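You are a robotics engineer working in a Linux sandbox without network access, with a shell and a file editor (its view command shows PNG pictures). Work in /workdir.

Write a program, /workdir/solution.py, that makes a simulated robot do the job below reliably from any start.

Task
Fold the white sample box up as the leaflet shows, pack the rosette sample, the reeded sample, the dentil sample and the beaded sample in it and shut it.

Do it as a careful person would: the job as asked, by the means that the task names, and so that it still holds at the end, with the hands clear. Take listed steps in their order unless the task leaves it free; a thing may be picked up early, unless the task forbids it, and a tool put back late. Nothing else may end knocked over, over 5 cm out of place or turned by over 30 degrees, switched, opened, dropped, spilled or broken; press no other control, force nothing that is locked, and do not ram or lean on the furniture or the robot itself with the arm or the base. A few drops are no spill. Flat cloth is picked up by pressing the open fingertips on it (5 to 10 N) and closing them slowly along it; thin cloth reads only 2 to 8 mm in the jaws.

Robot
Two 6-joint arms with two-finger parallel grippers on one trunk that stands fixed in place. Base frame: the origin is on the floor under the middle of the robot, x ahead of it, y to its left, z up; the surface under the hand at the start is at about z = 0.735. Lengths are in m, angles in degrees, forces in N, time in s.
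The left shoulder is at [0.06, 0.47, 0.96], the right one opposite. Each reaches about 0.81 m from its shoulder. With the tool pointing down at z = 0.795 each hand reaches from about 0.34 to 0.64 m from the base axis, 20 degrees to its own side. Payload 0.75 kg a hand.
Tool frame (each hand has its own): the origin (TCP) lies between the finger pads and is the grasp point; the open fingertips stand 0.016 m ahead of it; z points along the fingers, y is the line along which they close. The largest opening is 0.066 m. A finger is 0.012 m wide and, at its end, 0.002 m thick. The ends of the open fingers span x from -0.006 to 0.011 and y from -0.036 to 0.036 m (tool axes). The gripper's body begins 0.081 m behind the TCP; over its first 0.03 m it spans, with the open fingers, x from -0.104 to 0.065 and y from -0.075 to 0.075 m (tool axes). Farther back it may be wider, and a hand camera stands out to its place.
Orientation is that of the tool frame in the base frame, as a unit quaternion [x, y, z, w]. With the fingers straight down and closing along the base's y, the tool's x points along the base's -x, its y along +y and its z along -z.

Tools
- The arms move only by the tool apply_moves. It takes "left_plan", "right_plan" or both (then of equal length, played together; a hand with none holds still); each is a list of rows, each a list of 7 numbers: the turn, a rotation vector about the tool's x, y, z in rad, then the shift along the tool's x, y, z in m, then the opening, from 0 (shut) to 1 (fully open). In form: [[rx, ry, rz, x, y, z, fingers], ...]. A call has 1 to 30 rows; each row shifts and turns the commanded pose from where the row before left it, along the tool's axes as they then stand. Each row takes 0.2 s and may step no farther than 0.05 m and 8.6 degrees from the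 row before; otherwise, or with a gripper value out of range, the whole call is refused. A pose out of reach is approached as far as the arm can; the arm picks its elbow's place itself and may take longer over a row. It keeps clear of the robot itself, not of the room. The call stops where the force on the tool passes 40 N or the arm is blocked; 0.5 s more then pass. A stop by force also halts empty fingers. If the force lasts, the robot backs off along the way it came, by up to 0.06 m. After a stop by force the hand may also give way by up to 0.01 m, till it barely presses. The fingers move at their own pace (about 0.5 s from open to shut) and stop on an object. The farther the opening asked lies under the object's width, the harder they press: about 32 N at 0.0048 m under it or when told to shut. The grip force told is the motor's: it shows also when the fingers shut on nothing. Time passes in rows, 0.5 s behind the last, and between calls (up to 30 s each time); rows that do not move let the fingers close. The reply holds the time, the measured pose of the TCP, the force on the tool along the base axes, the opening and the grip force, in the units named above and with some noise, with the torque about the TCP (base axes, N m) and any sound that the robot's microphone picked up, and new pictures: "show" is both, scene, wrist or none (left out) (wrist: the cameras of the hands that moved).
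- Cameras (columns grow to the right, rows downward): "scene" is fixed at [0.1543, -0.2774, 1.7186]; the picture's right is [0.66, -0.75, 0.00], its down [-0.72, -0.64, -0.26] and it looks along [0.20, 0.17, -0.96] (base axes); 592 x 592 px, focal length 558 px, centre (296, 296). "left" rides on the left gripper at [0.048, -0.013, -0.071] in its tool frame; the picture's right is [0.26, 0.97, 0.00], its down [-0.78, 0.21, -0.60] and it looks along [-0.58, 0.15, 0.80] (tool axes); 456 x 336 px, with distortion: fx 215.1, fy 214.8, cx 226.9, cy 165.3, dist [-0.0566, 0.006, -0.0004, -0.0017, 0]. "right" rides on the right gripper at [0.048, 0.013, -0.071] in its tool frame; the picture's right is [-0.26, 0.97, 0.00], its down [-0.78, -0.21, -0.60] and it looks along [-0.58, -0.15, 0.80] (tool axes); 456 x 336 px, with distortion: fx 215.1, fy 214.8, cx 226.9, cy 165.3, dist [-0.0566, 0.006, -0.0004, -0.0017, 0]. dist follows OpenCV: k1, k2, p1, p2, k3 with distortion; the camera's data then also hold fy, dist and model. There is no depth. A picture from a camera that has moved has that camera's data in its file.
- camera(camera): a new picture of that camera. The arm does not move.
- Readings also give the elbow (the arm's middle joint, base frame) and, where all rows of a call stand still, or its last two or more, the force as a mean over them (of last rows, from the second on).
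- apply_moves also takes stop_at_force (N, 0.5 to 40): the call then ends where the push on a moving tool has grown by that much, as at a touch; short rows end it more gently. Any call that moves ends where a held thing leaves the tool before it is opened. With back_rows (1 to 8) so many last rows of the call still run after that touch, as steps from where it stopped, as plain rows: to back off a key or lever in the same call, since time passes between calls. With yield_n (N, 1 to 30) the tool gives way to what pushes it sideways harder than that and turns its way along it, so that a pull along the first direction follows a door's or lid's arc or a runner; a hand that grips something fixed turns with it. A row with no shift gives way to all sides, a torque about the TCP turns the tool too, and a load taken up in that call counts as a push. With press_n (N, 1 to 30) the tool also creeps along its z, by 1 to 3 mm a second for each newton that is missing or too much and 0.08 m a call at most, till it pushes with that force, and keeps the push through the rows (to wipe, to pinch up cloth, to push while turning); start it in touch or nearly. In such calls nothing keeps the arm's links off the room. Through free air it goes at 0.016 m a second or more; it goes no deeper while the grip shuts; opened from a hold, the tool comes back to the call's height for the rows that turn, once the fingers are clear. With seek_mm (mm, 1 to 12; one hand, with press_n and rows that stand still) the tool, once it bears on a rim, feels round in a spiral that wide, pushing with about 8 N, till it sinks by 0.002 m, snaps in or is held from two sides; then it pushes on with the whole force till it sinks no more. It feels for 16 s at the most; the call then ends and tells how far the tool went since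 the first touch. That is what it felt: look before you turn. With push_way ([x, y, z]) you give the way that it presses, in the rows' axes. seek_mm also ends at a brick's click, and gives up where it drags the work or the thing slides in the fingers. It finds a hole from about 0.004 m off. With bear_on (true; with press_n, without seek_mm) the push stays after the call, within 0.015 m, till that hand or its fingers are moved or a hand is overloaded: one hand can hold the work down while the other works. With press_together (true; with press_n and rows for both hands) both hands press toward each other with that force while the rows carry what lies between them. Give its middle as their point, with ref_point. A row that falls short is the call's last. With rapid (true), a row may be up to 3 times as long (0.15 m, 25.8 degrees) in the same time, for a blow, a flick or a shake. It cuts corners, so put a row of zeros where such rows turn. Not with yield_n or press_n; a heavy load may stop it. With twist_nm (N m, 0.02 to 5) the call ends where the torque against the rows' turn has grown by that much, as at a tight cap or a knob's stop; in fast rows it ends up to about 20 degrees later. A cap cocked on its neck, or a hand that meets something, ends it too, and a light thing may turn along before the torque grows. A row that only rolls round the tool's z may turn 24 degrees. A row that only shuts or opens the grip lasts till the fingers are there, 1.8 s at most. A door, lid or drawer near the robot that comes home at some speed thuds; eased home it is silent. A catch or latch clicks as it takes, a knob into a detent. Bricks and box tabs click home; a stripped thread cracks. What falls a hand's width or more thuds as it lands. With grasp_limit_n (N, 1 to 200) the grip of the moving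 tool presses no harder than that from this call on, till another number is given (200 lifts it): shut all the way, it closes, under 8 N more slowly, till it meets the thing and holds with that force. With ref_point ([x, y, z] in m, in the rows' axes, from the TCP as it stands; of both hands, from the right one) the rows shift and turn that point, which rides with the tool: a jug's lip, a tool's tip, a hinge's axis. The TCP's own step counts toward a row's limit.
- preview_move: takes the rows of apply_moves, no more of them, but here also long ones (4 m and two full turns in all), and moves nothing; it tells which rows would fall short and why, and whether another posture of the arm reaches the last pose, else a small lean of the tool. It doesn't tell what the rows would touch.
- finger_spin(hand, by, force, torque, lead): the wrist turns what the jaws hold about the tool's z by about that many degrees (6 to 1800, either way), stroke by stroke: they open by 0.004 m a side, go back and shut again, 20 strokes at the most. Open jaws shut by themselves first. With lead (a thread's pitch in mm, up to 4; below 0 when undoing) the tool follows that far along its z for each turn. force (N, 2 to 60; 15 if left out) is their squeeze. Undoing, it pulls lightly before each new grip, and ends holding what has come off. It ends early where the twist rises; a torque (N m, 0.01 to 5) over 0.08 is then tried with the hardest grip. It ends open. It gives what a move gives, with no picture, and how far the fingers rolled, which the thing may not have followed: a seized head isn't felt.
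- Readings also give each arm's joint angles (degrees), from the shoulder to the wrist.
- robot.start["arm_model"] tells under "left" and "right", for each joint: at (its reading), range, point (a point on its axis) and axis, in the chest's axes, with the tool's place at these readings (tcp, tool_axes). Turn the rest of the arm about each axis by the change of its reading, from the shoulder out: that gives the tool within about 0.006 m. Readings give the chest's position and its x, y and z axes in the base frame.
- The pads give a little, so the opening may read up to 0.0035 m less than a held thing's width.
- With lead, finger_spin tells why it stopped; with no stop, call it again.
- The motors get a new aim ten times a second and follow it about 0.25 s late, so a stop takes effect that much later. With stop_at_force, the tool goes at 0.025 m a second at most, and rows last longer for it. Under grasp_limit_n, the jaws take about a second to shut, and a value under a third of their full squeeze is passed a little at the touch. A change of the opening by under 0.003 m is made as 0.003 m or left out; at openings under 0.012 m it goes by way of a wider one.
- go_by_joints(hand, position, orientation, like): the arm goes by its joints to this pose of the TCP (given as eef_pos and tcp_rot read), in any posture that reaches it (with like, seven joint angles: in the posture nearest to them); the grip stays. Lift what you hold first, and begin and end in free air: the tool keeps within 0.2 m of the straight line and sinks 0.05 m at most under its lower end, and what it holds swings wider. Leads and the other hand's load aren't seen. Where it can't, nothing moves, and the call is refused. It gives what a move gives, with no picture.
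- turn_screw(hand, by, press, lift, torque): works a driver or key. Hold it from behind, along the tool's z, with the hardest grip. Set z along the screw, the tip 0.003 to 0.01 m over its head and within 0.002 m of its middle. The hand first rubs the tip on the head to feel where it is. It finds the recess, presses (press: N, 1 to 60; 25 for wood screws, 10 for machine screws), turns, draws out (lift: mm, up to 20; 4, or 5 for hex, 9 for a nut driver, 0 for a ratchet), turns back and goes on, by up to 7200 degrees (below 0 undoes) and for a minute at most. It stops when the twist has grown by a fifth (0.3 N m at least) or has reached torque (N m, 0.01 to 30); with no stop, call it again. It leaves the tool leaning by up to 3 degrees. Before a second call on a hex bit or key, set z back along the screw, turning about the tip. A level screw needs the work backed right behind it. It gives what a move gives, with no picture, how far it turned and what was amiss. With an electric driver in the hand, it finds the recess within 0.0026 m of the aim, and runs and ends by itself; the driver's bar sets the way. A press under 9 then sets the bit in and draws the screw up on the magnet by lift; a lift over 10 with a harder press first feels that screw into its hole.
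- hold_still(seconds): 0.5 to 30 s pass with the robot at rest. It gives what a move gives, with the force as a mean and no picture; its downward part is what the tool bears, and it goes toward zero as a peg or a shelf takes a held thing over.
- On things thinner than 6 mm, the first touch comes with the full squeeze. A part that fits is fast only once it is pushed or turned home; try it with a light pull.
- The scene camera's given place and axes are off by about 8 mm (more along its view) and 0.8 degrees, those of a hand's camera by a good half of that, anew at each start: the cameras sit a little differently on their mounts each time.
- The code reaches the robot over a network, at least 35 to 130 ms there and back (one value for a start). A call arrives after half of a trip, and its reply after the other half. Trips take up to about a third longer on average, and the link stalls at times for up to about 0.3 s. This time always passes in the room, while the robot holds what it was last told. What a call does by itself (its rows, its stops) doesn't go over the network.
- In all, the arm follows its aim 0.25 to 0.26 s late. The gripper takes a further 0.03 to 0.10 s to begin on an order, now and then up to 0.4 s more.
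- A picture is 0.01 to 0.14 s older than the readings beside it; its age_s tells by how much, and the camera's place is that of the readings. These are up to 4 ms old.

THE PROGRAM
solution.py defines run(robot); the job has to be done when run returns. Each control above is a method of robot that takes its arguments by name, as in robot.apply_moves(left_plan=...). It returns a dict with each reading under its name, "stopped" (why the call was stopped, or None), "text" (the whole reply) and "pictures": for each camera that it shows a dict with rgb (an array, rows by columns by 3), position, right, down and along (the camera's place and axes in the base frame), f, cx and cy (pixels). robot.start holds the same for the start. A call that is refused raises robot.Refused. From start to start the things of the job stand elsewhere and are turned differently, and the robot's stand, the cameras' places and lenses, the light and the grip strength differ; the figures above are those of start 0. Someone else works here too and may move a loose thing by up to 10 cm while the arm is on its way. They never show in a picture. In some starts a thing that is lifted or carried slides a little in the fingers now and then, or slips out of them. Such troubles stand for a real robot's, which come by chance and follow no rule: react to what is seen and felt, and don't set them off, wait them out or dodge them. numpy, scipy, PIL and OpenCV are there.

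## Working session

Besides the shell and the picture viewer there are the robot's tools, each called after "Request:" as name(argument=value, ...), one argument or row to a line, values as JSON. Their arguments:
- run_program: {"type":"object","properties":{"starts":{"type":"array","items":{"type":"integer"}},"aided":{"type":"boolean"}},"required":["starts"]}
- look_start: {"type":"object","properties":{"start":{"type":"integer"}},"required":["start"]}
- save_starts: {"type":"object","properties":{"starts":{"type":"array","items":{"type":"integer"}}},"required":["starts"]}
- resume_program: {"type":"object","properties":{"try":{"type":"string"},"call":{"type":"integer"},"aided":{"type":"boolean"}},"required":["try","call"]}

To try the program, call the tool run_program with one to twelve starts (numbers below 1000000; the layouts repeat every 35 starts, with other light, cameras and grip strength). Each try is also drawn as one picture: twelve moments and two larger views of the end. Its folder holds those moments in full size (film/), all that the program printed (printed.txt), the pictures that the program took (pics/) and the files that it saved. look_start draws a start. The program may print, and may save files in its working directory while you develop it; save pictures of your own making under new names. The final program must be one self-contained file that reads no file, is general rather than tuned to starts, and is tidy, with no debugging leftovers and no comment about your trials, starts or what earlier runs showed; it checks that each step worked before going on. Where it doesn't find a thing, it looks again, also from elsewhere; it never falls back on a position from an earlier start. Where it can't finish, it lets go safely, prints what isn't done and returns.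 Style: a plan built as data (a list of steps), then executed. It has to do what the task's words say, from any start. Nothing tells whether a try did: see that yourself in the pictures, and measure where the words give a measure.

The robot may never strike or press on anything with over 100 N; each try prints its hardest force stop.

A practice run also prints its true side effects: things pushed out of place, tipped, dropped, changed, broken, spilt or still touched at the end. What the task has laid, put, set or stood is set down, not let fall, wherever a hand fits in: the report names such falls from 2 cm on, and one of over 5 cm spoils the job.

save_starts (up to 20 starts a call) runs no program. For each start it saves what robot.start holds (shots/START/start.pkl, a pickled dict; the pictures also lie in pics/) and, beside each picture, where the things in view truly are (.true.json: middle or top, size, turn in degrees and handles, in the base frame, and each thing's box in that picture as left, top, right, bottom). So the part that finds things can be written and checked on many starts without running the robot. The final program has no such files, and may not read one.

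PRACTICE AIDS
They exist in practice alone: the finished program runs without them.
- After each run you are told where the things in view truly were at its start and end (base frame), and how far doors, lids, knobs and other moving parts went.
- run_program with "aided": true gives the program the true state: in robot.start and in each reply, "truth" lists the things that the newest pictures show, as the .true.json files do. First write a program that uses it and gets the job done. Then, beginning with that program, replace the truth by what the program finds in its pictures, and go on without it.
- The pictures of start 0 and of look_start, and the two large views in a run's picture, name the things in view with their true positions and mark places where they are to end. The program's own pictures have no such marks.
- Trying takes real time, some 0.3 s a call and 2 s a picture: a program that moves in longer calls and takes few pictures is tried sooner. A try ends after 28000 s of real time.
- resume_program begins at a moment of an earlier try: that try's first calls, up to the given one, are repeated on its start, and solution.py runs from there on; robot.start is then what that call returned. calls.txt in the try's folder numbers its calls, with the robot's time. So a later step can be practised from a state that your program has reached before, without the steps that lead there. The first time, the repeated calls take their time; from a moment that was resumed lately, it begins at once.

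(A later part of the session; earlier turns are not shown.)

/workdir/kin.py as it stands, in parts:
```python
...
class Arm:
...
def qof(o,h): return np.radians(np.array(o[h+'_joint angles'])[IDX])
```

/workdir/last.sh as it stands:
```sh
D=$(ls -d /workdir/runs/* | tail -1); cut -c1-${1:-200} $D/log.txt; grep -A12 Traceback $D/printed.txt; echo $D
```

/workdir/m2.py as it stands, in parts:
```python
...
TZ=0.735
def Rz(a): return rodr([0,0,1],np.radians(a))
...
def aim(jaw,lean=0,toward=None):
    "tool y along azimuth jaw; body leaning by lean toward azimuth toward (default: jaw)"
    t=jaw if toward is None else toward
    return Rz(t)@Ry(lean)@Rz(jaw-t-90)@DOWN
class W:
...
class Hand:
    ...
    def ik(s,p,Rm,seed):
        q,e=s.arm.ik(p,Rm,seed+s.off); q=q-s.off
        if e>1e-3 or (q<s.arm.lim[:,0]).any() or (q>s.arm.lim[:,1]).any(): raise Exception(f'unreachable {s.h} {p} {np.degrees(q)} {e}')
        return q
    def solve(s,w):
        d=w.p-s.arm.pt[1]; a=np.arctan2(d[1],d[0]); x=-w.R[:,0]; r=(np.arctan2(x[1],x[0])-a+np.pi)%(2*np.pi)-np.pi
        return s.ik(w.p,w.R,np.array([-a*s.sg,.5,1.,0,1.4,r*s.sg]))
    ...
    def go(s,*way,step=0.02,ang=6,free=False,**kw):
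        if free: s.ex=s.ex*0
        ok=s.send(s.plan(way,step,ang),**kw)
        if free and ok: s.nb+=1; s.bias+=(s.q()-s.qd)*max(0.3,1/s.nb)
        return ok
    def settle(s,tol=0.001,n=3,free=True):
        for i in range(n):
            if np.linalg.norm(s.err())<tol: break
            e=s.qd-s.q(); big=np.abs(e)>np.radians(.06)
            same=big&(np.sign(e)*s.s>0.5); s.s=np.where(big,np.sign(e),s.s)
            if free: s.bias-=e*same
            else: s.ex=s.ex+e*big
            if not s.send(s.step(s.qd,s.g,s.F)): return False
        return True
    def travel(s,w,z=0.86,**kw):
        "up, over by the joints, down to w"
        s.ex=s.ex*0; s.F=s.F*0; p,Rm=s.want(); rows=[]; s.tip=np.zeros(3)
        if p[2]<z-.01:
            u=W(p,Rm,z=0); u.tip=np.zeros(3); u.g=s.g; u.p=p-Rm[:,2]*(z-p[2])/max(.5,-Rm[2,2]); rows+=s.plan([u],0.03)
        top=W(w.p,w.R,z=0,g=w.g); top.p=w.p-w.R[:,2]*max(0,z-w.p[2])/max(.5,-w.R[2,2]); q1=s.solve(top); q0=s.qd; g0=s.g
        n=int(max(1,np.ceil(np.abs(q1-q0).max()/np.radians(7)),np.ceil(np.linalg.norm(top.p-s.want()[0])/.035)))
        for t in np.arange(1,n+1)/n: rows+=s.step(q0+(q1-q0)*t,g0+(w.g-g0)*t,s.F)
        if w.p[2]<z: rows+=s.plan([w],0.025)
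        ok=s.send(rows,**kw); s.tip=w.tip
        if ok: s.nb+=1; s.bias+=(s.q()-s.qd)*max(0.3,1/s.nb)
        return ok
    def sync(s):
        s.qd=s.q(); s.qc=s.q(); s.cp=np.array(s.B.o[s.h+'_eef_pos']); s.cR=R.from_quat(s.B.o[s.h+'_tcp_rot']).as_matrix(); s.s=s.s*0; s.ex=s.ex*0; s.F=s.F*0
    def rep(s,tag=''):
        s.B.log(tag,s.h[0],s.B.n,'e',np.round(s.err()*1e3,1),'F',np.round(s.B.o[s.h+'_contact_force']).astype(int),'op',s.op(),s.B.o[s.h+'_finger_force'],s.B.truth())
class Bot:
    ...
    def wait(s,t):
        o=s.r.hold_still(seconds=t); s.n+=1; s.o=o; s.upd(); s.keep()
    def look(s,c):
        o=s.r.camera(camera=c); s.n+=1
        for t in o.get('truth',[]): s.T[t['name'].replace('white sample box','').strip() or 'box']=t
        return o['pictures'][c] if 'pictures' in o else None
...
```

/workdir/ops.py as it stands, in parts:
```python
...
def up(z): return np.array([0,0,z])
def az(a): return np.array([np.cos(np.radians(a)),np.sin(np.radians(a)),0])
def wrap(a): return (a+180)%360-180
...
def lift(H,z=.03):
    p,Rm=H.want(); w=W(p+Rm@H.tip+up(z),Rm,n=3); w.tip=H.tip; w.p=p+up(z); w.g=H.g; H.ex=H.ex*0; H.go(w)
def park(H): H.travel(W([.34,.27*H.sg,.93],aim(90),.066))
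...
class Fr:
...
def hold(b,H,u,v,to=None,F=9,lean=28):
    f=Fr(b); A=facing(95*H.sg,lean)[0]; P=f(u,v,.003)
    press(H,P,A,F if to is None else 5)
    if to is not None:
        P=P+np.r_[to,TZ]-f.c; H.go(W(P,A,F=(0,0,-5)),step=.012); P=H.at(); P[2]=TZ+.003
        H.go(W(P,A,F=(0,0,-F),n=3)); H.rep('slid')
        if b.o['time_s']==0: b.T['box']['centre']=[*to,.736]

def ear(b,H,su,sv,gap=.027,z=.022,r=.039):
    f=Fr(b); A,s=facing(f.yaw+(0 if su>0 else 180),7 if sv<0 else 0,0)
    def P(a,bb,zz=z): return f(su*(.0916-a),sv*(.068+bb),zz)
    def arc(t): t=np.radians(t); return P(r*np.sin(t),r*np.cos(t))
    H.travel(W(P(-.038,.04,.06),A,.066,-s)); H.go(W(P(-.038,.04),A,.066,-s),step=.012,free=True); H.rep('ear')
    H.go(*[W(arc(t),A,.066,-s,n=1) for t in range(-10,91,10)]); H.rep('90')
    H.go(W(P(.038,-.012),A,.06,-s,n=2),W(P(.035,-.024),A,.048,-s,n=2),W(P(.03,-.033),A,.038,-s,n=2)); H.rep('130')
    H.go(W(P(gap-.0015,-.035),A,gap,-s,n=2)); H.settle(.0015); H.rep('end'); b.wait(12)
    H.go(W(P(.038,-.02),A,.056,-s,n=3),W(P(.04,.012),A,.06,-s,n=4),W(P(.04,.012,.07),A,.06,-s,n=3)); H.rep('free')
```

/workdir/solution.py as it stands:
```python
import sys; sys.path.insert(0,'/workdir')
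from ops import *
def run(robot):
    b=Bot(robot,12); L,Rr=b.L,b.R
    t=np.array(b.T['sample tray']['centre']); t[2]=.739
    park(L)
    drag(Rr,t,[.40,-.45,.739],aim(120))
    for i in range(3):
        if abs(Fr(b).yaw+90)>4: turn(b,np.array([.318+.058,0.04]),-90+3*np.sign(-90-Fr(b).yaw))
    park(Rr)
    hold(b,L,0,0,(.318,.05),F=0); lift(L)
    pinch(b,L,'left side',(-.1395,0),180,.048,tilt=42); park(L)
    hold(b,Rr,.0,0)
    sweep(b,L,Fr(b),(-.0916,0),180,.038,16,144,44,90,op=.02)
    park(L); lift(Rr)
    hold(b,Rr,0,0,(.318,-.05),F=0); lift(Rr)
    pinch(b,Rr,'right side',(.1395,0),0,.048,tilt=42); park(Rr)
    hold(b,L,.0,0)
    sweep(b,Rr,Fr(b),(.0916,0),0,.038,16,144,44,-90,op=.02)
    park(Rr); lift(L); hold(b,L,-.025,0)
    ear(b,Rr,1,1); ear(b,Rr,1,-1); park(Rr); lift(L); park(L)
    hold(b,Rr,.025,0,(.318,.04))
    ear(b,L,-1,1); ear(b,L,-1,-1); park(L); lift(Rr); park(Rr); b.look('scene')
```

View /workdir/runs/019_start12/film.png

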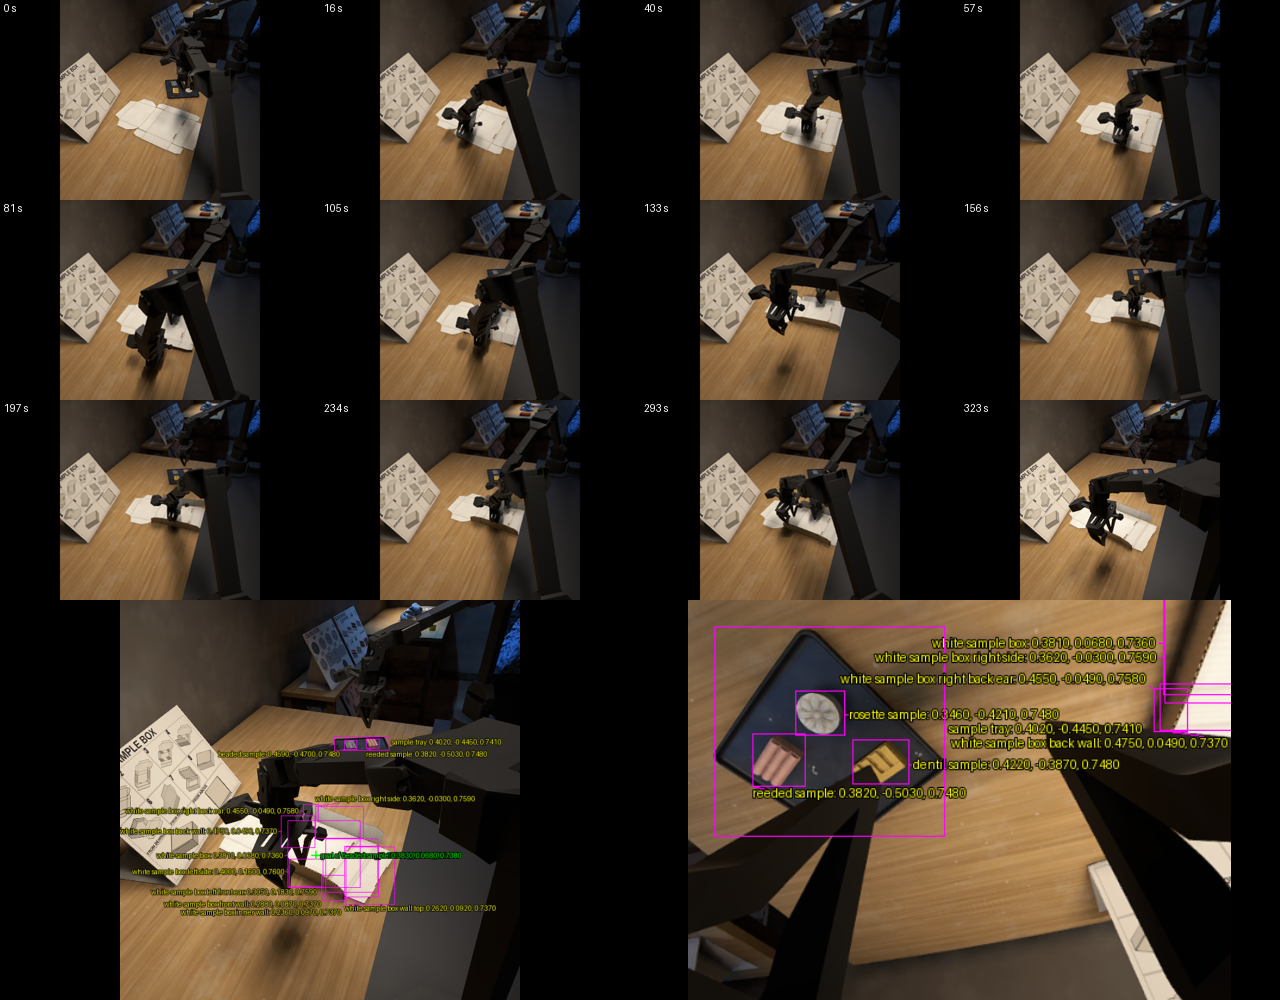

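```bash
cd /workdir; sh last.sh | tail -60; ls runs/019_start12 runs/019_start12/film runs/019_start12/pics; cat mock.py; cat kin.py; cat vis.py
```

```text
80 l 47 e [1.9 2.6 0.4] F [ 0  7 -9] op 0.021 1.1 | 0.321 0.045 y-90 ls=74
112 l 48 e [3.6 1.  0.8] F [-7 10  8] op 0.0208 0.4 | 0.321 0.045 y-90 ls=109
144 l 49 e [4.  3.1 0.9] F [-10  15  17] op 0.02 0.1 | 0.321 0.045 y-90 ls=140 lfe=-8 lbe=-8
end l 52 e [0.9 0.9 0.5] F [14  1 -4] op 0.0208 0.2 | 0.321 0.045 y-90 ls=143 lfe=-20 lbe=-20
back l 54 e [2.9 2.6 0.4] F [  8  -7 -11] op 0.0205 0.1 | 0.320 0.045 y-90 ls=84 lfe=-7 lbe=-7
press r 60 e [2.2 0.9 1.1] F [ -7 -10  16] op 0.0 17.8 | 0.316 0.037 y-89 ls=84 lfe=-7 lbe=-7
slid r 62 e [1.3 1.3 2.7] F [ 0  0 -1] op 0.0 18.5 | 0.316 -0.049 y-87 ls=84 lfe=-7 lbe=-7
over r 68 e [ 0.5 -0.6 -0.3] F [ 8  9 -6] op 0.062 0.1 | 0.316 -0.049 y-87 ls=84 lfe=-7 lbe=-7
on r 69 e [ 0.9 -0.3  0.7] F [-4 -7 18] op 0.0615 0.1 | 0.316 -0.049 y-87 ls=84 lfe=-7 lbe=-7
 z [3.6953 1.1727]
closed r 70 e [-0.2  1.3  0.5] F [2 2 8] op 0.0535 8.5 | 0.316 -0.050 y-87 ls=84 lfe=-7 lbe=-7
 z [3.5416 1.3246]
squeeze r 72 e [0.5 0.7 0. ] F [-1 -1 17] op 0.0527 12.5 | 0.316 -0.050 y-87 ls=84 lfe=-7 lbe=-7
 z [3.0926 1.0134]
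-6 r 73 e [0.3 0.5 0.7] F [-4 -5 19] op 0.0515 12.4 | 0.316 -0.050 y-87 rs=9 ls=84 lfe=-7 lbe=-7
-16 r 74 e [ 0.1 -0.1  0.4] F [-2 -5 23] op 0.0478 12.5 | 0.316 -0.050 y-87 rs=20 ls=84 lfe=-7 lbe=-7
-27 r 75 e [ 0.2 -1.9 -0.4] F [-5 -9 24] op 0.0435 13.3 | 0.316 -0.049 y-87 rs=30 ls=84 lfe=-7 lbe=-7
-42 r 76 e [ 0.7 -2.2 -0.6] F [ -7 -14  23] op 0.043 13.1 | 0.316 -0.049 y-87 rs=44 ls=84 lfe=-7 lbe=-7
free r 78 e [-2.4 -3.3 -7. ] F [ 9 15 -6] op 0.056 0.0 | 0.315 -0.047 y-87 rs=18 ls=84 lfe=-7 lbe=-7
press l 82 e [ 5.2 -2.9  1. ] F [ 0  0 19] op 0.0 1.8 | 0.315 -0.047 y-87 rs=18 ls=84 lfe=-7 lbe=-7
start r 84 e [-0.2 -0.3 -0. ] F [-6 -2  7] op 0.0205 0.0 | 0.315 -0.047 y-87 rs=18 ls=84 lfe=-7 lbe=-7
under r 85 e [ 2.5 -2.3 -1.5] F [-7 -4  6] op 0.0205 0.1 | 0.315 -0.047 y-87 rs=18 ls=84 lfe=-7 lbe=-7
48 r 86 e [ 2.3 -2.  -1.1] F [  3  -2 -13] op 0.0213 1.7 | 0.315 -0.047 y-87 rs=45 ls=84 lfe=-7 lbe=-7
80 r 87 e [ 2.3 -2.9 -0.7] F [  2  -6 -11] op 0.0213 1.6 | 0.314 -0.047 y-87 rs=78 ls=84 lfe=-7 lbe=-7
112 r 88 e [ 0.7 -2.3 -0.8] F [-5 -9  7] op 0.0208 1.2 | 0.314 -0.047 y-87 rs=113 ls=84 lfe=-7 lbe=-7
144 r 89 e [ 0.5 -4.7  0.5] F [-11 -17  18] op 0.0203 0.1 | 0.314 -0.047 y-87 rs=141 rfe=-11 rbe=-11 ls=84 lfe=-7 lbe=-7
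end r 92 e [ 0.9 -1.  -2.5] F [ 8 -9 -3] op 0.0217 2.6 | 0.315 -0.047 y-87 rs=149 rfe=-36 rbe=-36 ls=84 lfe=-7 lbe=-7
back r 94 e [-0.2 -3.5 -1.4] F [ 7  5 -8] op 0.0205 0.1 | 0.314 -0.047 y-87 rs=88 rfe=-18 rbe=-18 ls=84 lfe=-7 lbe=-7
press l 100 e [ 1.1 -1.2  0.3] F [-4  8 24] op 0.0 1.5 | 0.311 -0.041 y-87 rs=88 rfe=-18 rbe=-18 ls=84 lfe=-7 lbe=-7
ear r 102 e [-2.5 -0.9 -2.5] F [-1 -1  5] op 0.066 0.0 | 0.311 -0.041 y-87 rs=88 rfe=-18 rbe=-18 ls=84 lfe=-7 lbe=-7
90 r 103 e [ 34.2 -28.   -2.5] F [31 -2 -8] op 0.0643 0.1 | 0.308 -0.043 y-88 t1 rs=118 rfe=-18 rbe=12 bw=-5 ls=84 lfe=-7 lbe=-7 l=4
STOP stopped in row 5 (right hand): the force on the tool passed its limit at 40 N (the readings are from after the stop); the commanded pose is now the me
130 r 104 e [ 0.  0. -0.] F [-7 -9 -1] op 0.0425 0.0 | 0.302 -0.046 y-91 t1 rs=117 rfe=-18 rbe=8 bw=-3 ls=84 lfe=-7 lbe=-7
STOP stopped in row 2 (right hand): the force on the tool passed its limit at 40 N (the readings are from after the stop); the commanded pose is now the me
end r 105 e [-0. -0.  0.] F [-12  -9   2] op 0.0297 0.1 | 0.300 -0.047 y-93 t4 rs=117 rfe=-18 fw=4 rbe=16 bw=-7 ls=84 lfe=-7 lbe=-7
free r 107 e [ 11.2 -17.4 -27.9] F [ 16   5 -27] op 0.06 0.0 | 0.298 -0.035 y-87 t6 rs=114 rfe=-18 fw=4 rbe=18 bw=-6 ls=87 lfe=-9 lbe=-7
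STOP stopped in row 3 (right hand): the force on the tool passed its limit at 40 N (the readings are from after the stop); the commanded pose is now the me
STOP stopped in row 6 (right hand): the force on the tool passed its limit at 40 N (the readings are from after the stop); the commanded pose is now the me
ear r 109 e [-0. -0.  0.] F [ -9 -10   2] op 0.066 0.1 | 0.299 -0.031 y-87 t3 rs=92 rfe=-17 fw=3 rbe=-3 bw=-3 ls=88 lfe=-4 lbe=-7
90 r 110 e [ 6.7  0.3 -2.4] F [-7 -9  4] op 0.066 0.0 | 0.297 -0.048 y-95 rs=71 rfe=-13 ls=84 lfe=-5 lbe=-7
130 r 111 e [ 7.2  0.3 -3.9] F [ -8 -10   4] op 0.0385 0.0 | 0.303 -0.038 y-94 rs=81 rfe=-14 ls=84 lfe=-5 lbe=-7
end r 115 e [-1.  -3.1 -1.5] F [ 11  11 -11] op 0.0275 0.0 | 0.304 -0.033 y-95 rs=83 rfe=-14 ls=84 lfe=-5 lbe=-7
free r 117 e [-1.2  1.1  2.6] F [ 0  0 -8] op 0.059 0.0 | 0.304 -0.033 y-95 rs=83 rfe=-14 ls=84 lfe=-5 lbe=-7
press r 123 e [2.8 1.  0.9] F [-2 -4 10] op 0.0 2.6 | 0.305 -0.032 y-95 rs=83 rfe=-14 ls=84 lfe=-5 lbe=-7
slid r 125 e [-0.8 -1.7  1.3] F [ 8 13  5] op 0.0 2.7 | 0.320 0.033 y-97 rs=83 rfe=-14 ls=83 lfe=-5 lbe=-7
ear l 127 e [ -0.9 -16.1  16.7] F [0 2 4] op 0.066 0.1 | 0.319 0.032 y-97 rs=83 rfe=-14 ls=83 lfe=-5 lbe=-7
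90 l 128 e [ 2.8 -8.1 14. ] F [ 12 -12  -4] op 0.066 0.0 | 0.319 0.031 y-97 rs=83 rfe=-14 ls=86 lfe=-5
130 l 129 e [ 3.7 -7.  11.8] F [ 12 -12  -6] op 0.038 0.0 | 0.319 0.031 y-97 rs=83 rfe=-14 ls=86 lfe=-5
end l 133 e [ 0.2 -0.1  0.2] F [ 1 -2  5] op 0.0272 0.1 | 0.319 0.031 y-97 rs=83 rfe=-14 ls=85 lfe=-6
free l 135 e [ 1.7  2.4 -7.4] F [ 0  0 -8] op 0.059 0.2 | 0.319 0.031 y-97 rs=83 rfe=-14 ls=84 lfe=-6
ear l 137 e [-3.  -0.5  1.3] F [ 2 -3  6] op 0.065 0.0 | 0.319 0.031 y-97 rs=83 rfe=-14 ls=84 lfe=-6
STOP stopped in row 11 (left hand): the force on the tool passed its limit at 40 N (the readings are from after the stop); the commanded pose is now the me
90 l 138 e [-0. -0. -0.] F [ 7 -6  4] op 0.065 0.0 | 0.335 0.020 y-95 t1 rs=83 rfe=-14 fw=-4 iw=2 ls=131 lfe=6
STOP stopped in row 3 (left hand): the force on the tool passed its limit at 44 N (the readings are from after the stop); the commanded pose is now the mea
130 l 139 e [ 0. -0. -0.] F [10 -8  2] op 0.0592 0.1 | 0.345 0.018 y-95 t1 rs=83 rfe=-14 fw=-4 iw=2 ls=131 lfe=6
STOP stopped in row 2 (left hand): the force on the tool passed its limit at 42 N (the readings are from after the stop); the commanded pose is now the mea
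end l 140 e [-0. -0.  0.] F [ 10 -10   2] op 0.0475 0.0 | 0.357 0.017 y-95 t1 rs=83 rfe=-14 fw=-4 iw=2 ls=130 lfe=5
STOP stopped in row 3 (left hand): the force on the tool passed its limit at 48 N (the readings are from after the stop); the commanded pose is now the mea
free l 142 e [ 0. -0.  0.] F [1 5 7] op 0.055 0.1 | 0.356 0.018 y-95 t1 rs=83 rfe=-14 fw=-3 iw=2 ls=132 lfe=4
/workdir/runs/019_start12
runs/019_start12:
calls.txt
film
film.png
log.txt
pics
printed.txt
solution.py
state.pkl

runs/019_start12/film:
00_0s.png
01_16s.png
02_40s.png
03_57s.png
04_81s.png
05_105s.png
06_133s.png
07_156s.png
08_197s.png
09_234s.png
10_293s.png
11_323s.png

runs/019_start12/pics:
000_left.json
000_left.png
000_right.json
000_right.png
000_scene.json
000_scene.png
182_scene.json
182_scene.png
import sys,pickle,json,runpy,os,numpy as np,copy
sys.path.insert(0,'/workdir')
from kin import *
import traceback
from scipy.spatial import cKDTree
from mot import CAL
def grid(x,y,z,d=.012): return np.array([(a,b,c) for a in np.linspace(*x,int((x[1]-x[0])/d)+2) for b in np.linspace(*y,int((y[1]-y[0])/d)+2) for c in np.linspace(*z,int((z[1]-z[0])/d)+2)])
BODY=np.vstack([grid((-.03,.03),(-.075,.075),(-.111,-.081)),grid((-.104,-.03),(-.025,.025),(-.135,-.085)),grid((.035,.065),(-.028,.028),(-.09,-.06)),grid((-.035,.035),(-.04,.04),(-.23,-.11),.02)])
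FING=np.array([(.0035+a*(.005+.22*t),b*(.002+.32*t),.016-t) for t in np.arange(0,.098,.012) for a in(-1,0,1) for b in(0,1)]); NF=2*len(FING)
def cloud(arm,q,op):
    p,Rm=arm.fk(q); F=FING+[0,op/2,0]; return p+np.vstack([F,F*[1,-1,1],BODY])@Rm.T
class Mock:
    class Refused(Exception): pass
    def __init__(s,k):
        s.start=pickle.load(open(f'/workdir/shots/{k}/start.pkl','rb'))
        T={}
        for c in('scene','left','right'):
            for t in json.load(open(f'/workdir/shots/{k}/pics/000_{c}.true.json'))['things']: T[t["name"]]=t
        s.start['truth']=list(T.values()); s.o=dict(s.start); s.arm={h:Arm(s.start,h) for h in('left','right')}
        s.cloud={}; s.off={h:np.radians(CAL.get((k,h),[[0]*6])[0]) for h in s.arm}
        s.q={h:qof(s.start,h) for h in s.arm}
    def apply_moves(s,**kw):
        s.o=dict(s.o)
        s.n=getattr(s,'n',0)+1; worst={}
        for h in s.arm:
            rows=kw.get(h+'_plan')
            if not rows: continue
            assert len(rows)<=30
            p,Rm=s.arm[h].fk(s.q[h])
            for r in rows:
                assert np.linalg.norm(r[3:6])<=.05 and np.linalg.norm(r[:3])<=np.radians(8.6) and 0<=r[6]<=1
                p=p+Rm@r[3:6]; Rm=Rm@R.from_rotvec(r[:3]).as_matrix(); s.q[h],e=s.arm[h].ik(p,Rm,s.q[h])
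                s.cloud[h]=C=cloud(s.arm[h],s.q[h]+s.off[h],r[6]*.066); other=s.cloud.get('left' if h=='right' else 'right')
                d={'slab':np.maximum(C[:,0]-.18,C[:,2]-.833).min(),'table':C[NF:,2].min()-.735}
                if other is not None and len(kw.get('left_plan',[]))*len(kw.get('right_plan',[]))==0: d['hands']=cKDTree(other).query(C)[0].min()-.008
                for k,v in d.items(): worst[k]=min(v,worst.get(k,1))
            s.o[h+'_eef_pos']=list(p); s.o[h+'_tcp_rot']=list(R.from_matrix(Rm).as_quat()); s.o[h+'_opening']=r[6]*.066
            s.o[h+'_joint angles']=list(np.insert(np.degrees(s.q[h]),2,0))
        bad={k:round(v*1e3) for k,v in worst.items() if v<.012}
        if bad:
            fr=[f for f in traceback.extract_stack() if f.filename.endswith(('solution.py','ops.py'))]
            print('call',s.n,bad,[f'{f.name}:{f.lineno}' for f in fr][:4])
        return s.o
    def camera(s,**k): return s.o
    def hold_still(s,**k): return s.o
if __name__=='__main__':
    os.makedirs('/tmp/mock',exist_ok=True); os.chdir('/tmp/mock')
    runpy.run_path('/workdir/solution.py')['run'](Mock(int(sys.argv[1]))); print('mock ok')
import numpy as np
from scipy.spatial.transform import Rotation as R
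IDX=[0,1,3,4,5,6]
def rodr(a,t):
    K=np.array([[0,-a[2],a[1]],[a[2],0,-a[0]],[-a[1],a[0],0]])
    return np.eye(3)+np.sin(t)*K+(1-np.cos(t))*K@K
class Arm:
    def __init__(s,start,h):
        m=start['arm_model'][h]; c=np.array(start['chest position'])
        s.q0=np.radians(np.array(m['at'])[IDX]); s.pt=np.array(m['point'])[IDX]+c
        ax=np.array(m['axis'])[IDX]; s.ax=ax/np.linalg.norm(ax,axis=1)[:,None]
        s.tcp=np.array(m['tcp'])+c; s.R0=R.from_matrix(np.array(m['tool_axes']).T).as_matrix()
        s.lim=np.radians(np.array(m['range'])[IDX])
    def fk(s,q,full=False):
        Rm=np.eye(3);t=np.zeros(3);A=[];P=[]
        for a,p,d in zip(s.ax,s.pt,q-s.q0):
            A.append(Rm@a);P.append(Rm@p+t)
            r=rodr(a,d); t=t+Rm@(p-r@p); Rm=Rm@r
        p=Rm@s.tcp+t; Rm=Rm@s.R0
        return (p,Rm,np.array(A),np.array(P)) if full else (p,Rm)
    def jac(s,q):
        p,Rm,A,P=s.fk(q,True); return np.vstack([np.cross(A,p-P).T,A.T])
    def ik(s,p,Rm,q):
        q=q.copy()
        for i in range(40):
            a,b,A,P=s.fk(q,True); e=np.r_[p-a,R.from_matrix(Rm@b.T).as_rotvec()]
            if np.abs(e).max()<1e-6: break
            J=np.vstack([np.cross(A,a-P).T,A.T])
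            d=np.linalg.solve(J.T@J+1e-6*np.eye(6),J.T@e); q+=d/max(1,np.abs(d).max()/0.3)
        return q,np.abs(e).max()
def qof(o,h): return np.radians(np.array(o[h+'_joint angles'])[IDX])
import numpy as np, cv2
from scipy.spatial.transform import Rotation as R
from scipy.optimize import least_squares
from scipy import ndimage as ndi
HALF=np.array([(0,-.170),(.034,-.170),(.035,-.173),(.067,-.173),(.068,-.170),(.0865,-.170),(.089,-.1252),(.089,-.1187),(.0925,-.1187),(.0925,-.069),
 (.0955,-.069),(.0955,-.1272),(.128,-.1272),(.1378,-.1075),(.1378,-.068),(.1395,-.068),(.1395,.068),(.1378,.068),(.1378,.103),(.128,.1225),(.0955,.1225),(.0955,.069),
 (.0925,.069),(.0925,.1184),(.0885,.1184),(.0885,.124),(.096,.126),(.104,.1312),(.1115,.1398),(.1183,.150),(.1275,.1675),(.1275,.230),(.0885,.245),(.0885,.252),(.083,.252),(.072,.290),(0,.290)])
OUT=np.vstack([HALF,HALF[::-1][1:-1]*[-1,1]])
def camR(c): return np.array([c['right'],c['down'],c['along']]).T
def projq(c,q):
    z=np.maximum(q[...,2],1e-3); x=q[...,0]/z; y=q[...,1]/z
    if 'dist' in c:
        k1,k2,p1,p2,k3=c['dist']; r=np.minimum(x*x+y*y,4); f=1+k1*r+k2*r*r+k3*r**3
        x,y=x*f+2*p1*x*y+p2*(r+2*x*x),y*f+p1*(r+2*y*y)+2*p2*x*y
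    return np.stack([c['f']*x+c['cx']-0.5,c.get('fy',c['f'])*y+c['cy']-0.5],-1)
def proj(c,P,pose=None):
    p,Rm=pose if pose is not None else (np.array(c['position']),camR(c))
    return projq(c,(P-p)@Rm)
def boxpts(uv,cen,yaw,z=0.738):
    a=np.radians(yaw); return np.c_[cen[0]+uv[:,0]*np.cos(a)-uv[:,1]*np.sin(a),cen[1]+uv[:,0]*np.sin(a)+uv[:,1]*np.cos(a),np.full(len(uv),z)]
def dense(poly,step=0.004):
    P=[];N=[]
    for a,b in zip(poly,np.roll(poly,-1,0)):
        L=np.linalg.norm(b-a); n=max(1,int(L/step)); t=(np.arange(n)+.5)/n
        P.append(a+t[:,None]*(b-a)); N.append(np.tile([(b-a)[1]/L,-(b-a)[0]/L],(n,1)))
    return np.vstack(P),np.vstack(N)
SLOTS=[np.array([(.032,-.0628),(.068,-.0628),(.068,-.0672),(.032,-.0672)])*[s,1] for s in (1,-1)]
SLOTS[1]=SLOTS[1][::-1]
def model(out=OUT,slots=SLOTS,step=0.001):
    a=[dense(p,step) for p in [out]+slots]
    return np.vstack([x[0] for x in a]),np.vstack([x[1] for x in a])
def edges(rgb):
    "subpixel card/wood edge points with outward normals"
    f=cv2.GaussianBlur(rgb.astype(np.float32),(0,0),0.8)
    B=f[...,2]; gx=cv2.Sobel(B,cv2.CV_32F,1,0)/8; gy=cv2.Sobel(B,cv2.CV_32F,0,1)/8; m=np.hypot(gx,gy)
    y,x=np.nonzero((m>4)&(m>0.06*B)); k=(x>4)&(y>4)&(x<B.shape[1]-5)&(y<B.shape[0]-5); x,y=x[k],y[k]
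    n=-np.c_[gx[y,x],gy[y,x]]/m[y,x][:,None]; P=np.c_[x,y].astype(float)
    S=lambda im,d:ndi.map_coordinates(im,(P+d*n)[:,::-1].T,order=1)
    a,b,c=S(m,-1),m[y,x],S(m,1); k=(b>=a)&(b>c)
    off=0.5*(a-c)/np.minimum(a-2*b+c,-1e-6); P=(P+off[:,None]*n)[k]; n=n[k]
    ratio=(B+2)/(f[...,0]+2)
    ins=S(ratio,-3); out=np.minimum(np.minimum(S(ratio,2),S(ratio,3)),S(ratio,4)); 
    k=(ins>0.72)&(out<0.72*ins)&(S(B,-3)>60)&(S(f[...,0],3)>45)
    return P[k],n[k]
from scipy.spatial import cKDTree
def icp(c,E,MP,MN,pose,sched=(25,15,8,5,3,2,1.5,1.5),prior=(0.01,0.06)):
    P,n=E; p0,R0=pose; x=np.zeros(6)
    po=lambda x:(p0+x[:3],R.from_rotvec(x[3:]).as_matrix()@R0)
    T=np.c_[-MN[:,1],MN[:,0],MN[:,2]*0]
    for s in sched:
      for it in range(2):
        a=proj(c,MP,po(x)); t=proj(c,MP+T*1e-4,po(x))-a; t/=np.linalg.norm(t,axis=1)[:,None]+1e-12
        nn=np.c_[-t[:,1],t[:,0]]; o=proj(c,MP+MN*1e-4,po(x))-a; nn*=np.sign((nn*o).sum(1))[:,None]
        w=s*1.5+4
        d,j=cKDTree(np.c_[a,nn*w]).query(np.c_[P,n*w]); k=d<2*s+3; j=j[k]
        if k.sum()<20: return None
        f=lambda x:((proj(c,MP[j],po(x))-P[k])*nn[j]).sum(1)
        r=f(x); J=np.stack([(f(x+1e-5*e)-r)/1e-5 for e in np.eye(6)],1)
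        W=1/(1+(r/(s/2))**2)/(s/2)**2/10; Pr=np.diag([prior[0]**-2]*3+[prior[1]**-2]*3)
        H=J.T@(J*W[:,None])+Pr; x=x-np.linalg.solve(H,J.T@(W*r)+Pr@x)
    return dict(pose=po(x),x=x,n=int((abs(r)<1).sum()),rms=np.sqrt(np.mean(np.minimum(r*r,4))),H=H,j=j,P=P[k],nn=nn[j],r=r)
```

```bash
cd /workdir
python3 - <<'E'
import pickle,numpy as np
from kin import *
s=pickle.load(open('shots/12/start.pkl','rb'))
for h in('left','right'):
    a=Arm(s,h); print(np.degrees(a.lim).round().tolist()); print(a.pt.round(3).tolist(), a.tcp)
E
sed -n 1,30p mot.py | cut -c1-220; grep -n "def boxpose" -A14 mot.py; sed -n 92,102p runs/019_start12/calls.txt | cut -c1-150; cat runs/019_start12/printed.txt | cut -c1-200 | tail -5
```

```text
[[-175.0, 175.0], [-104.0, 70.0], [2.0, 178.0], [-175.0, 175.0], [-105.0, 126.0], [-175.0, 175.0]]
[[0.06, 0.47, 0.912], [0.06, 0.47, 0.96], [0.164, 0.241, 1.134], [0.248, 0.059, 1.138], [0.289, -0.032, 1.14], [0.288, -0.03, 1.035]] [ 0.2877 -0.0292  0.9405]
[[-175.0, 175.0], [-104.0, 70.0], [2.0, 178.0], [-175.0, 175.0], [-105.0, 126.0], [-175.0, 175.0]]
[[0.06, -0.47, 0.912], [0.06, -0.47, 0.96], [0.057, -0.472, 1.266], [0.229, -0.388, 1.207], [0.314, -0.346, 1.178], [0.314, -0.346, 1.073]] [ 0.3132 -0.3461  0.9778]
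import numpy as np, pickle, cv2
from scipy.spatial.transform import Rotation as R, Slerp
from kin import *
import vis
np.set_printoptions(precision=4,suppress=True,linewidth=170)
TZ=0.735
def Rz(a): return rodr([0,0,1],np.radians(a))
def Ry(a): return rodr([0,1,0],np.radians(a))
def Rx(a): return rodr([1,0,0],np.radians(a))
DOWN=np.diag([-1.,1,-1])
DEAD=np.radians([.17,1.03,.45,.2,.3,.25])
KP=np.array([150,140,200,40,80,20.])
CAL={(12,'left'):([-0.4,0.21,-0.51,1.05,0.48,1.98],[3.8,0.91,-2.95],[0.13,0.07,-0.49]),
(12,'right'):([1.14,0.11,-0.16,-3.12,0.04,0.09],[-1.81,-1.96,1.79],[-0.12,0.13,0.06]),
(0,'left'):([0.31,0.02,-0.12,0.32,-1.01,0.59],[-5.02,-0.98,3.9],[-0.12,-0.18,-0.09]),
(0,'right'):([-0.33,-0.06,0.25,-0.9,1.17,0.8],[1.27,-1.56,-1.61],[0.1,0.2,0.22])}
class Hand:
    def __init__(s,B,h,start,k):
        s.B=B;s.h=h;s.arm=Arm(start,h); s.off=np.radians(CAL[k,h][0])
        s.qc=qof(start,h); s.qd=s.qc.copy(); s.s=np.zeros(6); s.bias=np.zeros(6); s.g=1.;s.nb=0
        s.cp=np.array(start[h+'_eef_pos']); s.cR=s.arm.fk(s.qc)[1]
    def q(s): return qof(s.B.o,s.h)
    def pose(s):
        q=s.q(); p,Rm=s.arm.fk(q+s.off); return p+(np.array(s.B.o[s.h+'_eef_pos'])-s.arm.fk(q)[0])*0.0,Rm
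    def want(s): return s.arm.fk(s.qd+s.off)
    def plan(s,way,step=0.02,ang=6):
        "way: list of (p,R,g,F[,n]) true TCP poses -> rows"
        rows=[]; p0,R0=s.want(); g0=s.g
        for w in way:
            p,Rm,g,F=w[:4]; dr=R.from_matrix(R0.T@Rm).as_rotvec()
102:def boxpose(T):
103-    K={'front wall':(0,-.0715),'back wall':(0,.0717),'left side':(-.0916,0),'right side':(.0916,0)}
104-    c=np.array(T['box']['centre'][:2]); a=np.radians(T['box']['yaw']); 
105-    A=[(0,0)];Bp=[c]
106-    for n,k in K.items():
107-        if n in T and np.linalg.norm(np.array(T[n]['pivot'][:2])-c-Rz(T['box']['yaw'])[:2,:2]@k)<0.0025: A.append(k);Bp.append(T[n]['pivot'][:2])
108-    A=np.array(A)@[1,1j];Bp=np.array(Bp)@[1,1j]
109-    if len(A)>2:
110-        z=((Bp-Bp.mean())*np.conj(A-A.mean())).sum(); a=a+np.clip(np.angle(z*np.exp(-1j*a)),-.008,.008)
111-    c=Bp.mean()-A.mean()*np.exp(1j*a)
112-    return np.array([c.real,c.imag,TZ]),Rz(np.degrees(a))
113-def tool(yaw,tilt=0,pitch=0):
114-    "tool y along direction yaw; tilt>0 leans the body toward +y(tool) ; pitch about tool y"
115-    return Rz(yaw-90)@Rx(-tilt)@Ry(pitch)@DOWN
116-def at(P,Rm,f,op,x=0.0035,z=0.016):
92 174.2 s apply_moves
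93 186.8 s hold_still
94 188.8 s apply_moves
95 189.9 s apply_moves
96 193.2 s apply_moves
97 194.4 s apply_moves
98 196.8 s apply_moves
99 198.2 s apply_moves
100 200.0 s apply_moves
101 202.0 s apply_moves
102 203.4 s apply_moves
```

```bash
cd /workdir; ls v pics | head -60; python3 - <<'E'
import json,glob
for k in range(35):
    T={}
    for c in('scene','left','right'):
        for t in json.load(open(f'shots/{k}/pics/000_{c}.true.json'))['things']: T[t['name']]=t
    if k==0: print(list(T))
    l=[t for n,t in T.items() if 'leaf' in n]
    b=T.get('white sample box'); tr=T.get('sample tray')
    print(k,[round(x,2) for x in b['centre'][:2]] if b else None,b and round(b['yaw']),'tray',tr and [round(x,2) for x in tr['centre'][:2]],tr and round(tr['yaw']),'leaf',[([round(x,2) for x in t['centre'][:2]],round(t['yaw'])) for t in l])
E
```

```text
pics:

v:
a.png
m0.png
m12.png
m18.png
m24.png
m30.png
m6.png
['white sample box', 'rosette sample', 'white sample box inside', 'reeded sample', 'dentil sample', 'beaded sample', 'white sample box front wall', 'white sample box right side', 'white sample box right front ear', 'white sample box wall top', 'white sample box inner wall', 'white sample box back wall', 'white sample box right back ear', 'white sample box left side', 'white sample box left back ear', 'white sample box lid']
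0 [0.29, 0.02] -59 tray None None leaf []
1 [0.34, 0.11] -79 tray [0.44, -0.21] -57 leaf []
2 [0.4, 0.16] -19 tray [0.34, -0.21] 69 leaf []
3 [0.45, 0.1] -20 tray [0.49, -0.26] 115 leaf []
4 [0.32, 0.26] -116 tray [0.32, -0.09] -121 leaf []
5 [0.25, 0.18] -103 tray [0.32, -0.17] 140 leaf []
6 [0.29, 0.16] -77 tray [0.38, -0.15] 168 leaf []
7 [0.38, 0.25] -41 tray [0.34, -0.2] -1 leaf []
8 [0.41, 0.27] -42 tray [0.44, -0.12] -111 leaf []
9 [0.33, 0.19] -109 tray [0.35, -0.11] -49 leaf []
10 [0.39, 0.15] -64 tray [0.37, -0.19] 70 leaf []
11 [0.33, 0.14] -68 tray None None leaf []
12 [0.34, 0.05] -99 tray [0.36, -0.29] -66 leaf []
13 [0.33, 0.17] -38 tray None None leaf []
14 [0.45, 0.18] 14 tray [0.52, -0.17] 63 leaf []
15 [0.34, 0.19] -75 tray None None leaf []
16 [0.48, 0.21] 13 tray [0.44, -0.15] 171 leaf []
17 [0.36, 0.1] -13 tray [0.41, -0.26] -51 leaf []
18 [0.38, 0.21] -8 tray [0.33, -0.23] 124 leaf []
19 [0.47, 0.16] -28 tray [0.42, -0.27] -114 leaf []
20 [0.36, 0.24] 144 tray [0.43, -0.15] 13 leaf []
21 [0.32, 0.19] -100 tray [0.41, -0.11] -58 leaf []
22 [0.29, 0.19] -96 tray [0.39, -0.16] -3 leaf []
23 [0.37, 0.24] -46 tray [0.36, -0.15] 103 leaf []
24 [0.37, 0.09] -26 tray None None leaf []
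25 [0.37, 0.04] -11 tray [0.39, -0.27] 11 leaf []
26 [0.32, 0.07] -53 tray [0.42, -0.27] -55 leaf []
27 [0.3, 0.23] -88 tray None None leaf []
28 [0.43, 0.17] -9 tray [0.4, -0.2] 92 leaf []
29 [0.36, 0.15] -126 tray [0.47, -0.24] -172 leaf []
30 [0.33, 0.15] -10 tray [0.33, -0.26] 152 leaf []
31 [0.35, 0.09] -70 tray None None leaf []
32 [0.4, 0.13] -11 tray [0.41, -0.21] 97 leaf []
33 [0.36, 0.2] -53 tray [0.32, -0.14] 72 leaf []
34 [0.36, 0.06] -63 tray [0.48, -0.27] -91 leaf []
```

```bash
cd /workdir; python3 - <<'E'
s=open('m2.py').read()
s=s.replace("if free and ok: s.nb+=1; s.bias+=(s.q()-s.qd)*max(0.3,1/s.nb)","if free and ok: s.learn()")
s=s.replace("if ok: s.nb+=1; s.bias+=(s.q()-s.qd)*max(0.3,1/s.nb)","if ok: s.learn()")
s=s.replace("    def sync(s):","    def learn(s):\n        e=s.q()-s.qd\n        if s.nb<2 or np.abs(e).max()<np.radians(.8): s.nb+=1; s.bias+=e*max(0.3,1/s.nb)\n    def sync(s):")
s=s.replace("if free: s.bias-=e*same\n","if free and np.abs(e).max()<np.radians(.8): s.bias-=e*same\n")
s=s.replace("r=(np.arctan2(x[1],x[0])-a+np.pi)%(2*np.pi)-np.pi","r=(np.arctan2(x[1],x[0])-a+np.pi)%(2*np.pi)-np.pi")
open('m2.py','w').write(s)
s=open('ops.py').read()
s=s[:s.index('def ear(')]
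s+='''
def feasible(H,ws):
    "margin (deg) to the joint limits along the waypoints"
    try:
        q=H.solve(ws[0]); m=9
        for w in ws: q=H.ik(w.p,w.R,q); m=min(m,(q-H.arm.lim[:,0]).min(),(H.arm.lim[:,1]-q).min())
        return np.degrees(m)
    except Exception: return -1
def carry(b,H,su,v,to,yaw,z=.028):
    f=Fr(b); d=wrap(yaw-f.yaw); G=np.array([su*.0925,v,z]); c1=np.r_[to,TZ]
    n=int(max(2,abs(d)/5,np.linalg.norm(c1-f.c)/.012))
    P0=f(*G); P1=c1+Rz(yaw)@G
    path=lambda j:[W(P0+(P1-P0)*t,aim(f.yaw+j+d*t),n=1) for t in np.linspace(0,1,n+1)]
    j=max((0,180),key=lambda j:min(20,feasible(H,path(j)))-abs(wrap(f.yaw+j+d/2-90))/100); A=aim(f.yaw+j)
    H.travel(W(P0+up(.035),A,.03),grasp_limit_n=10); H.go(W(P0,A,.03),step=.012,free=True); H.settle(.0015)
    H.go(W(P0,A,n=1)); H.rep('grip'); H.go(*path(j)[1:]); H.settle(.0015,free=False); H.rep('carried')
    A=aim(yaw+j); H.ex*=0; H.go(W(P1,A,.016,n=2),W(P1+up(.04),A,.016,n=2))
    if b.o['time_s']==0: b.T['box'].update(centre=[*to,.736],yaw=yaw)
def ear(b,H,su,sv,r=.036,z=.031,top=146,wait=12):
    f=Fr(b); h=f(su*.0916,sv*.068,z); D=lambda e:f.yaw+sv*90+su*sv*e
    w=lambda e,j,op=0,dz=0,n=None:W(h+az(D(e))*r+up(dz),aim(D(e)+j),op,n=n)
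    j=max((-90,90),key=lambda j:min(20,feasible(H,[w(e,j) for e in range(-10,top+1,12)]))-j/90)
    H.travel(w(-10,j,.04,.035),grasp_limit_n=8); H.go(w(-10,j,.04),step=.012,free=True); H.settle(.0015)
    H.go(w(-10,j,n=1)); H.rep('grip')
    for ee in np.array_split(np.linspace(-10,top,21)[1:],3): H.go(*[w(e,j,n=1) for e in ee]); H.rep('%.0f'%ee[-1])
    b.wait(wait); H.go(*[w(e,j,n=1) for e in np.linspace(top,.6*top,9)[1:]]); H.rep('back')
    H.go(w(.6*top,j,.016,n=2),w(.6*top,j,.016,.04,n=2)); H.rep('free')
'''
open('ops.py','w').write(s)
s=open('mock.py').read()
s=s.replace("        s.q={h:qof(s.start,h) for h in s.arm}\n","        s.q={h:qof(s.start,h) for h in s.arm}\n        if len(sys.argv)>2:\n            x,y,a=map(float,sys.argv[2:5]); s.start['truth']=[dict(T['white sample box'],centre=[x,y,.736],yaw=a)]+[t for n,t in T.items() if 'box' not in n]; s.o=dict(s.start)\n")
open('mock.py','w').write(s)
E
cat > solution.py <<'E'
import sys; sys.path.insert(0,'/workdir')
from ops import *
def run(robot):
    b=Bot(robot,12); L,Rr=b.L,b.R
    lift(L); park(L); park(Rr)
    carry(b,Rr,1,0,(.365,-.02),0)
    hold(b,L,0,.15,F=8)
    ear(b,Rr,1,-1); ear(b,Rr,-1,-1); park(Rr); lift(L)
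    hold(b,Rr,0,-.145,F=8)
    ear(b,L,1,1); ear(b,L,-1,1); park(L); lift(Rr); park(Rr); b.look('scene')
E
python3 mock.py 12 .311 -.041 -87 2>&1 | tail
```

```text
  File "/workdir/m2.py", line 70, in go
    ok=s.send(s.plan(way,step,ang),**kw)
              ~~~~~~^^^^^^^^^^^^^^
  File "/workdir/m2.py", line 52, in plan
    rows+=s.step(s.ik(a+(b-a)*t-Rm@w.tip,Rm,s.qd),g0+(w.g-g0)*t if w.g else 0,F0+(w.F-F0)*t)
                 ~~~~^^^^^^^^^^^^^^^^^^^^^^^^^^^^
  File "/workdir/m2.py", line 35, in ik
    if e>1e-3 or (q<s.arm.lim[:,0]).any() or (q>s.arm.lim[:,1]).any(): raise Exception(f'unreachable {s.h} {p} {np.degrees(q)} {e}')
                                                                       ^^^^^^^^^^^^^^^^^^^^^^^^^^^^^^^^^^^^^^^^^^^^^^^^^^^^^^^^^^^^^
Exception: unreachable right [ 0.4575 -0.0165  0.779 ] [ 47.631   71.7732  21.7334   3.0889  86.5403 -41.3709] 1.0904555324681153e-08
```

```bash
cd /workdir; sed -i 's/carry(b,Rr,1,0,(.365,-.02),0)/carry(b,Rr,1,-.03,(.35,-.01),0)/' solution.py; python3 mock.py 12 .311 -.041 -87 2>&1 | tail -5
```

```text
call 56 {'slab': 11} ['run:10', 'ear:93']
mock ok
```

Request:
resume_program(
  try="019_start12",
  call=100,
  aided=true,
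)

```text
start 12: the program ran to its end; ended at 369 s after 66 calls; force stops 0; side effects: sample tray was pushed out of place; picture: runs/020_start12/film.png
truly, at the start (base frame, m): white sample box middle [0.343, 0.053, 0.736], turned -99.0 degrees; rosette sample middle [0.308, -0.267, 0.748], turned -66.0 degrees; white sample box inside top [0.344, 0.053, 0.738], turned -99.0 degrees; reeded sample middle [0.344, -0.349, 0.748], turned -62.0 degrees; dentil sample middle [0.384, -0.233, 0.748], turned -71.0 degrees; beaded sample middle [0.421, -0.315, 0.748], turned -63.0 degrees; white sample box right side middle [0.325, -0.061, 0.736], turned to 0.0 degrees (shut 90.0, open 0.0); white sample box right front ear middle [0.228, -0.045, 0.736], turned to -0.0 degrees (shut 90.0, open 0.0); white sample box front wall middle [0.249, 0.068, 0.736], turned to -0.0 degrees (shut 90.0, open 0.0); white sample box wall top middle [0.222, 0.072, 0.736], turned to -0.0 degrees (shut 90.0, open 0.0); white sample box inner wall middle [0.196, 0.076, 0.736], turned to 0.0 degrees (shut 90.0, open 0.0); white sample box right back ear middle [0.418, -0.076, 0.736], turned to 0.0 degrees (shut 90.0, open 0.0); sample tray middle [0.364, -0.291, 0.741], turned -66.0 degrees; white sample box back wall middle [0.437, 0.038, 0.736], turned to -0.0 degrees (shut 90.0, open 0.0); white sample box left side middle [0.361, 0.167, 0.736], turned to 0.0 degrees (shut 90.0, open 0.0); white sample box left front ear middle [0.265, 0.182, 0.736], turned to -0.0 degrees (shut 90.0, open 0.0)
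truly, at the end (base frame, m): white sample box middle [0.351, -0.012, 0.737], turned 0.0 degrees; rosette sample middle [0.346, -0.421, 0.748], turned -66.0 degrees; white sample box inside top [0.351, -0.01, 0.738], turned 0.0 degrees; reeded sample middle [0.382, -0.503, 0.748], turned -62.0 degrees; dentil sample middle [0.422, -0.387, 0.748], turned -71.0 degrees; beaded sample middle [0.459, -0.47, 0.748], turned -63.0 degrees; white sample box lid flap middle [0.35, 0.259, 0.737], turned to 0.0 degrees (shut 90.0, open 0.0); white sample box lid middle [0.35, 0.174, 0.737], turned to -0.0 degrees (shut 90.0, open 0.0); white sample box inner wall middle [0.351, -0.16, 0.737], turned to 0.1 degrees (shut 90.0, open 0.0); white sample box wall top middle [0.351, -0.134, 0.737], turned to -0.1 degrees (shut 90.0, open 0.0); white sample box left lid wing middle [0.246, 0.176, 0.737], turned to 0.3 degrees (shut 90.0, open 0.0); white sample box right lid wing middle [0.455, 0.177, 0.737], turned to 0.2 degrees (shut 90.0, open 0.0); white sample box front wall middle [0.351, -0.107, 0.737], turned to 0.0 degrees (shut 90.0, open 0.0); white sample box left front ear middle [0.286, -0.082, 0.763], turned to 86.5 degrees (shut 90.0, open 0.0); white sample box right front ear middle [0.414, -0.08, 0.761], turned to 88.8 degrees (shut 90.0, open 0.0); sample tray middle [0.402, -0.445, 0.741], turned -66.0 degrees
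truly, parts that move: white sample box right side turns from 90 (shut) to 0 (open) degrees: 0 at the start, 0 to 148.9 on the way, 88.3 at the end; white sample box right front ear turns from 90 (shut) to 0 (open) degrees: -0 at the start, -36.1 to 149.2 on the way, 88.8 at the end; white sample box front wall turns from 90 (shut) to 0 (open) degrees: -0 at the start, -1.7 to 0.6 on the way, 0 at the end; white sample box wall top turns from 90 (shut) to 0 (open) degrees: -0 at the start, -0.5 to 0.9 on the way, -0.1 at the end; white sample box inner wall turns from 90 (shut) to 0 (open) degrees: 0 at the start, 0 to 1.7 on the way, 0.1 at the end; white sample box right back ear turns from 90 (shut) to 0 (open) degrees: 0 at the start, -36 to 144.2 on the way, 85.9 at the end; white sample box back wall turns from 90 (shut) to 0 (open) degrees: -0 at the start, -1 to 0.2 on the way, 0 at the end; white sample box left side turns from 90 (shut) to 0 (open) degrees: 0 at the start, 0 to 143.6 on the way, 84.4 at the end
```

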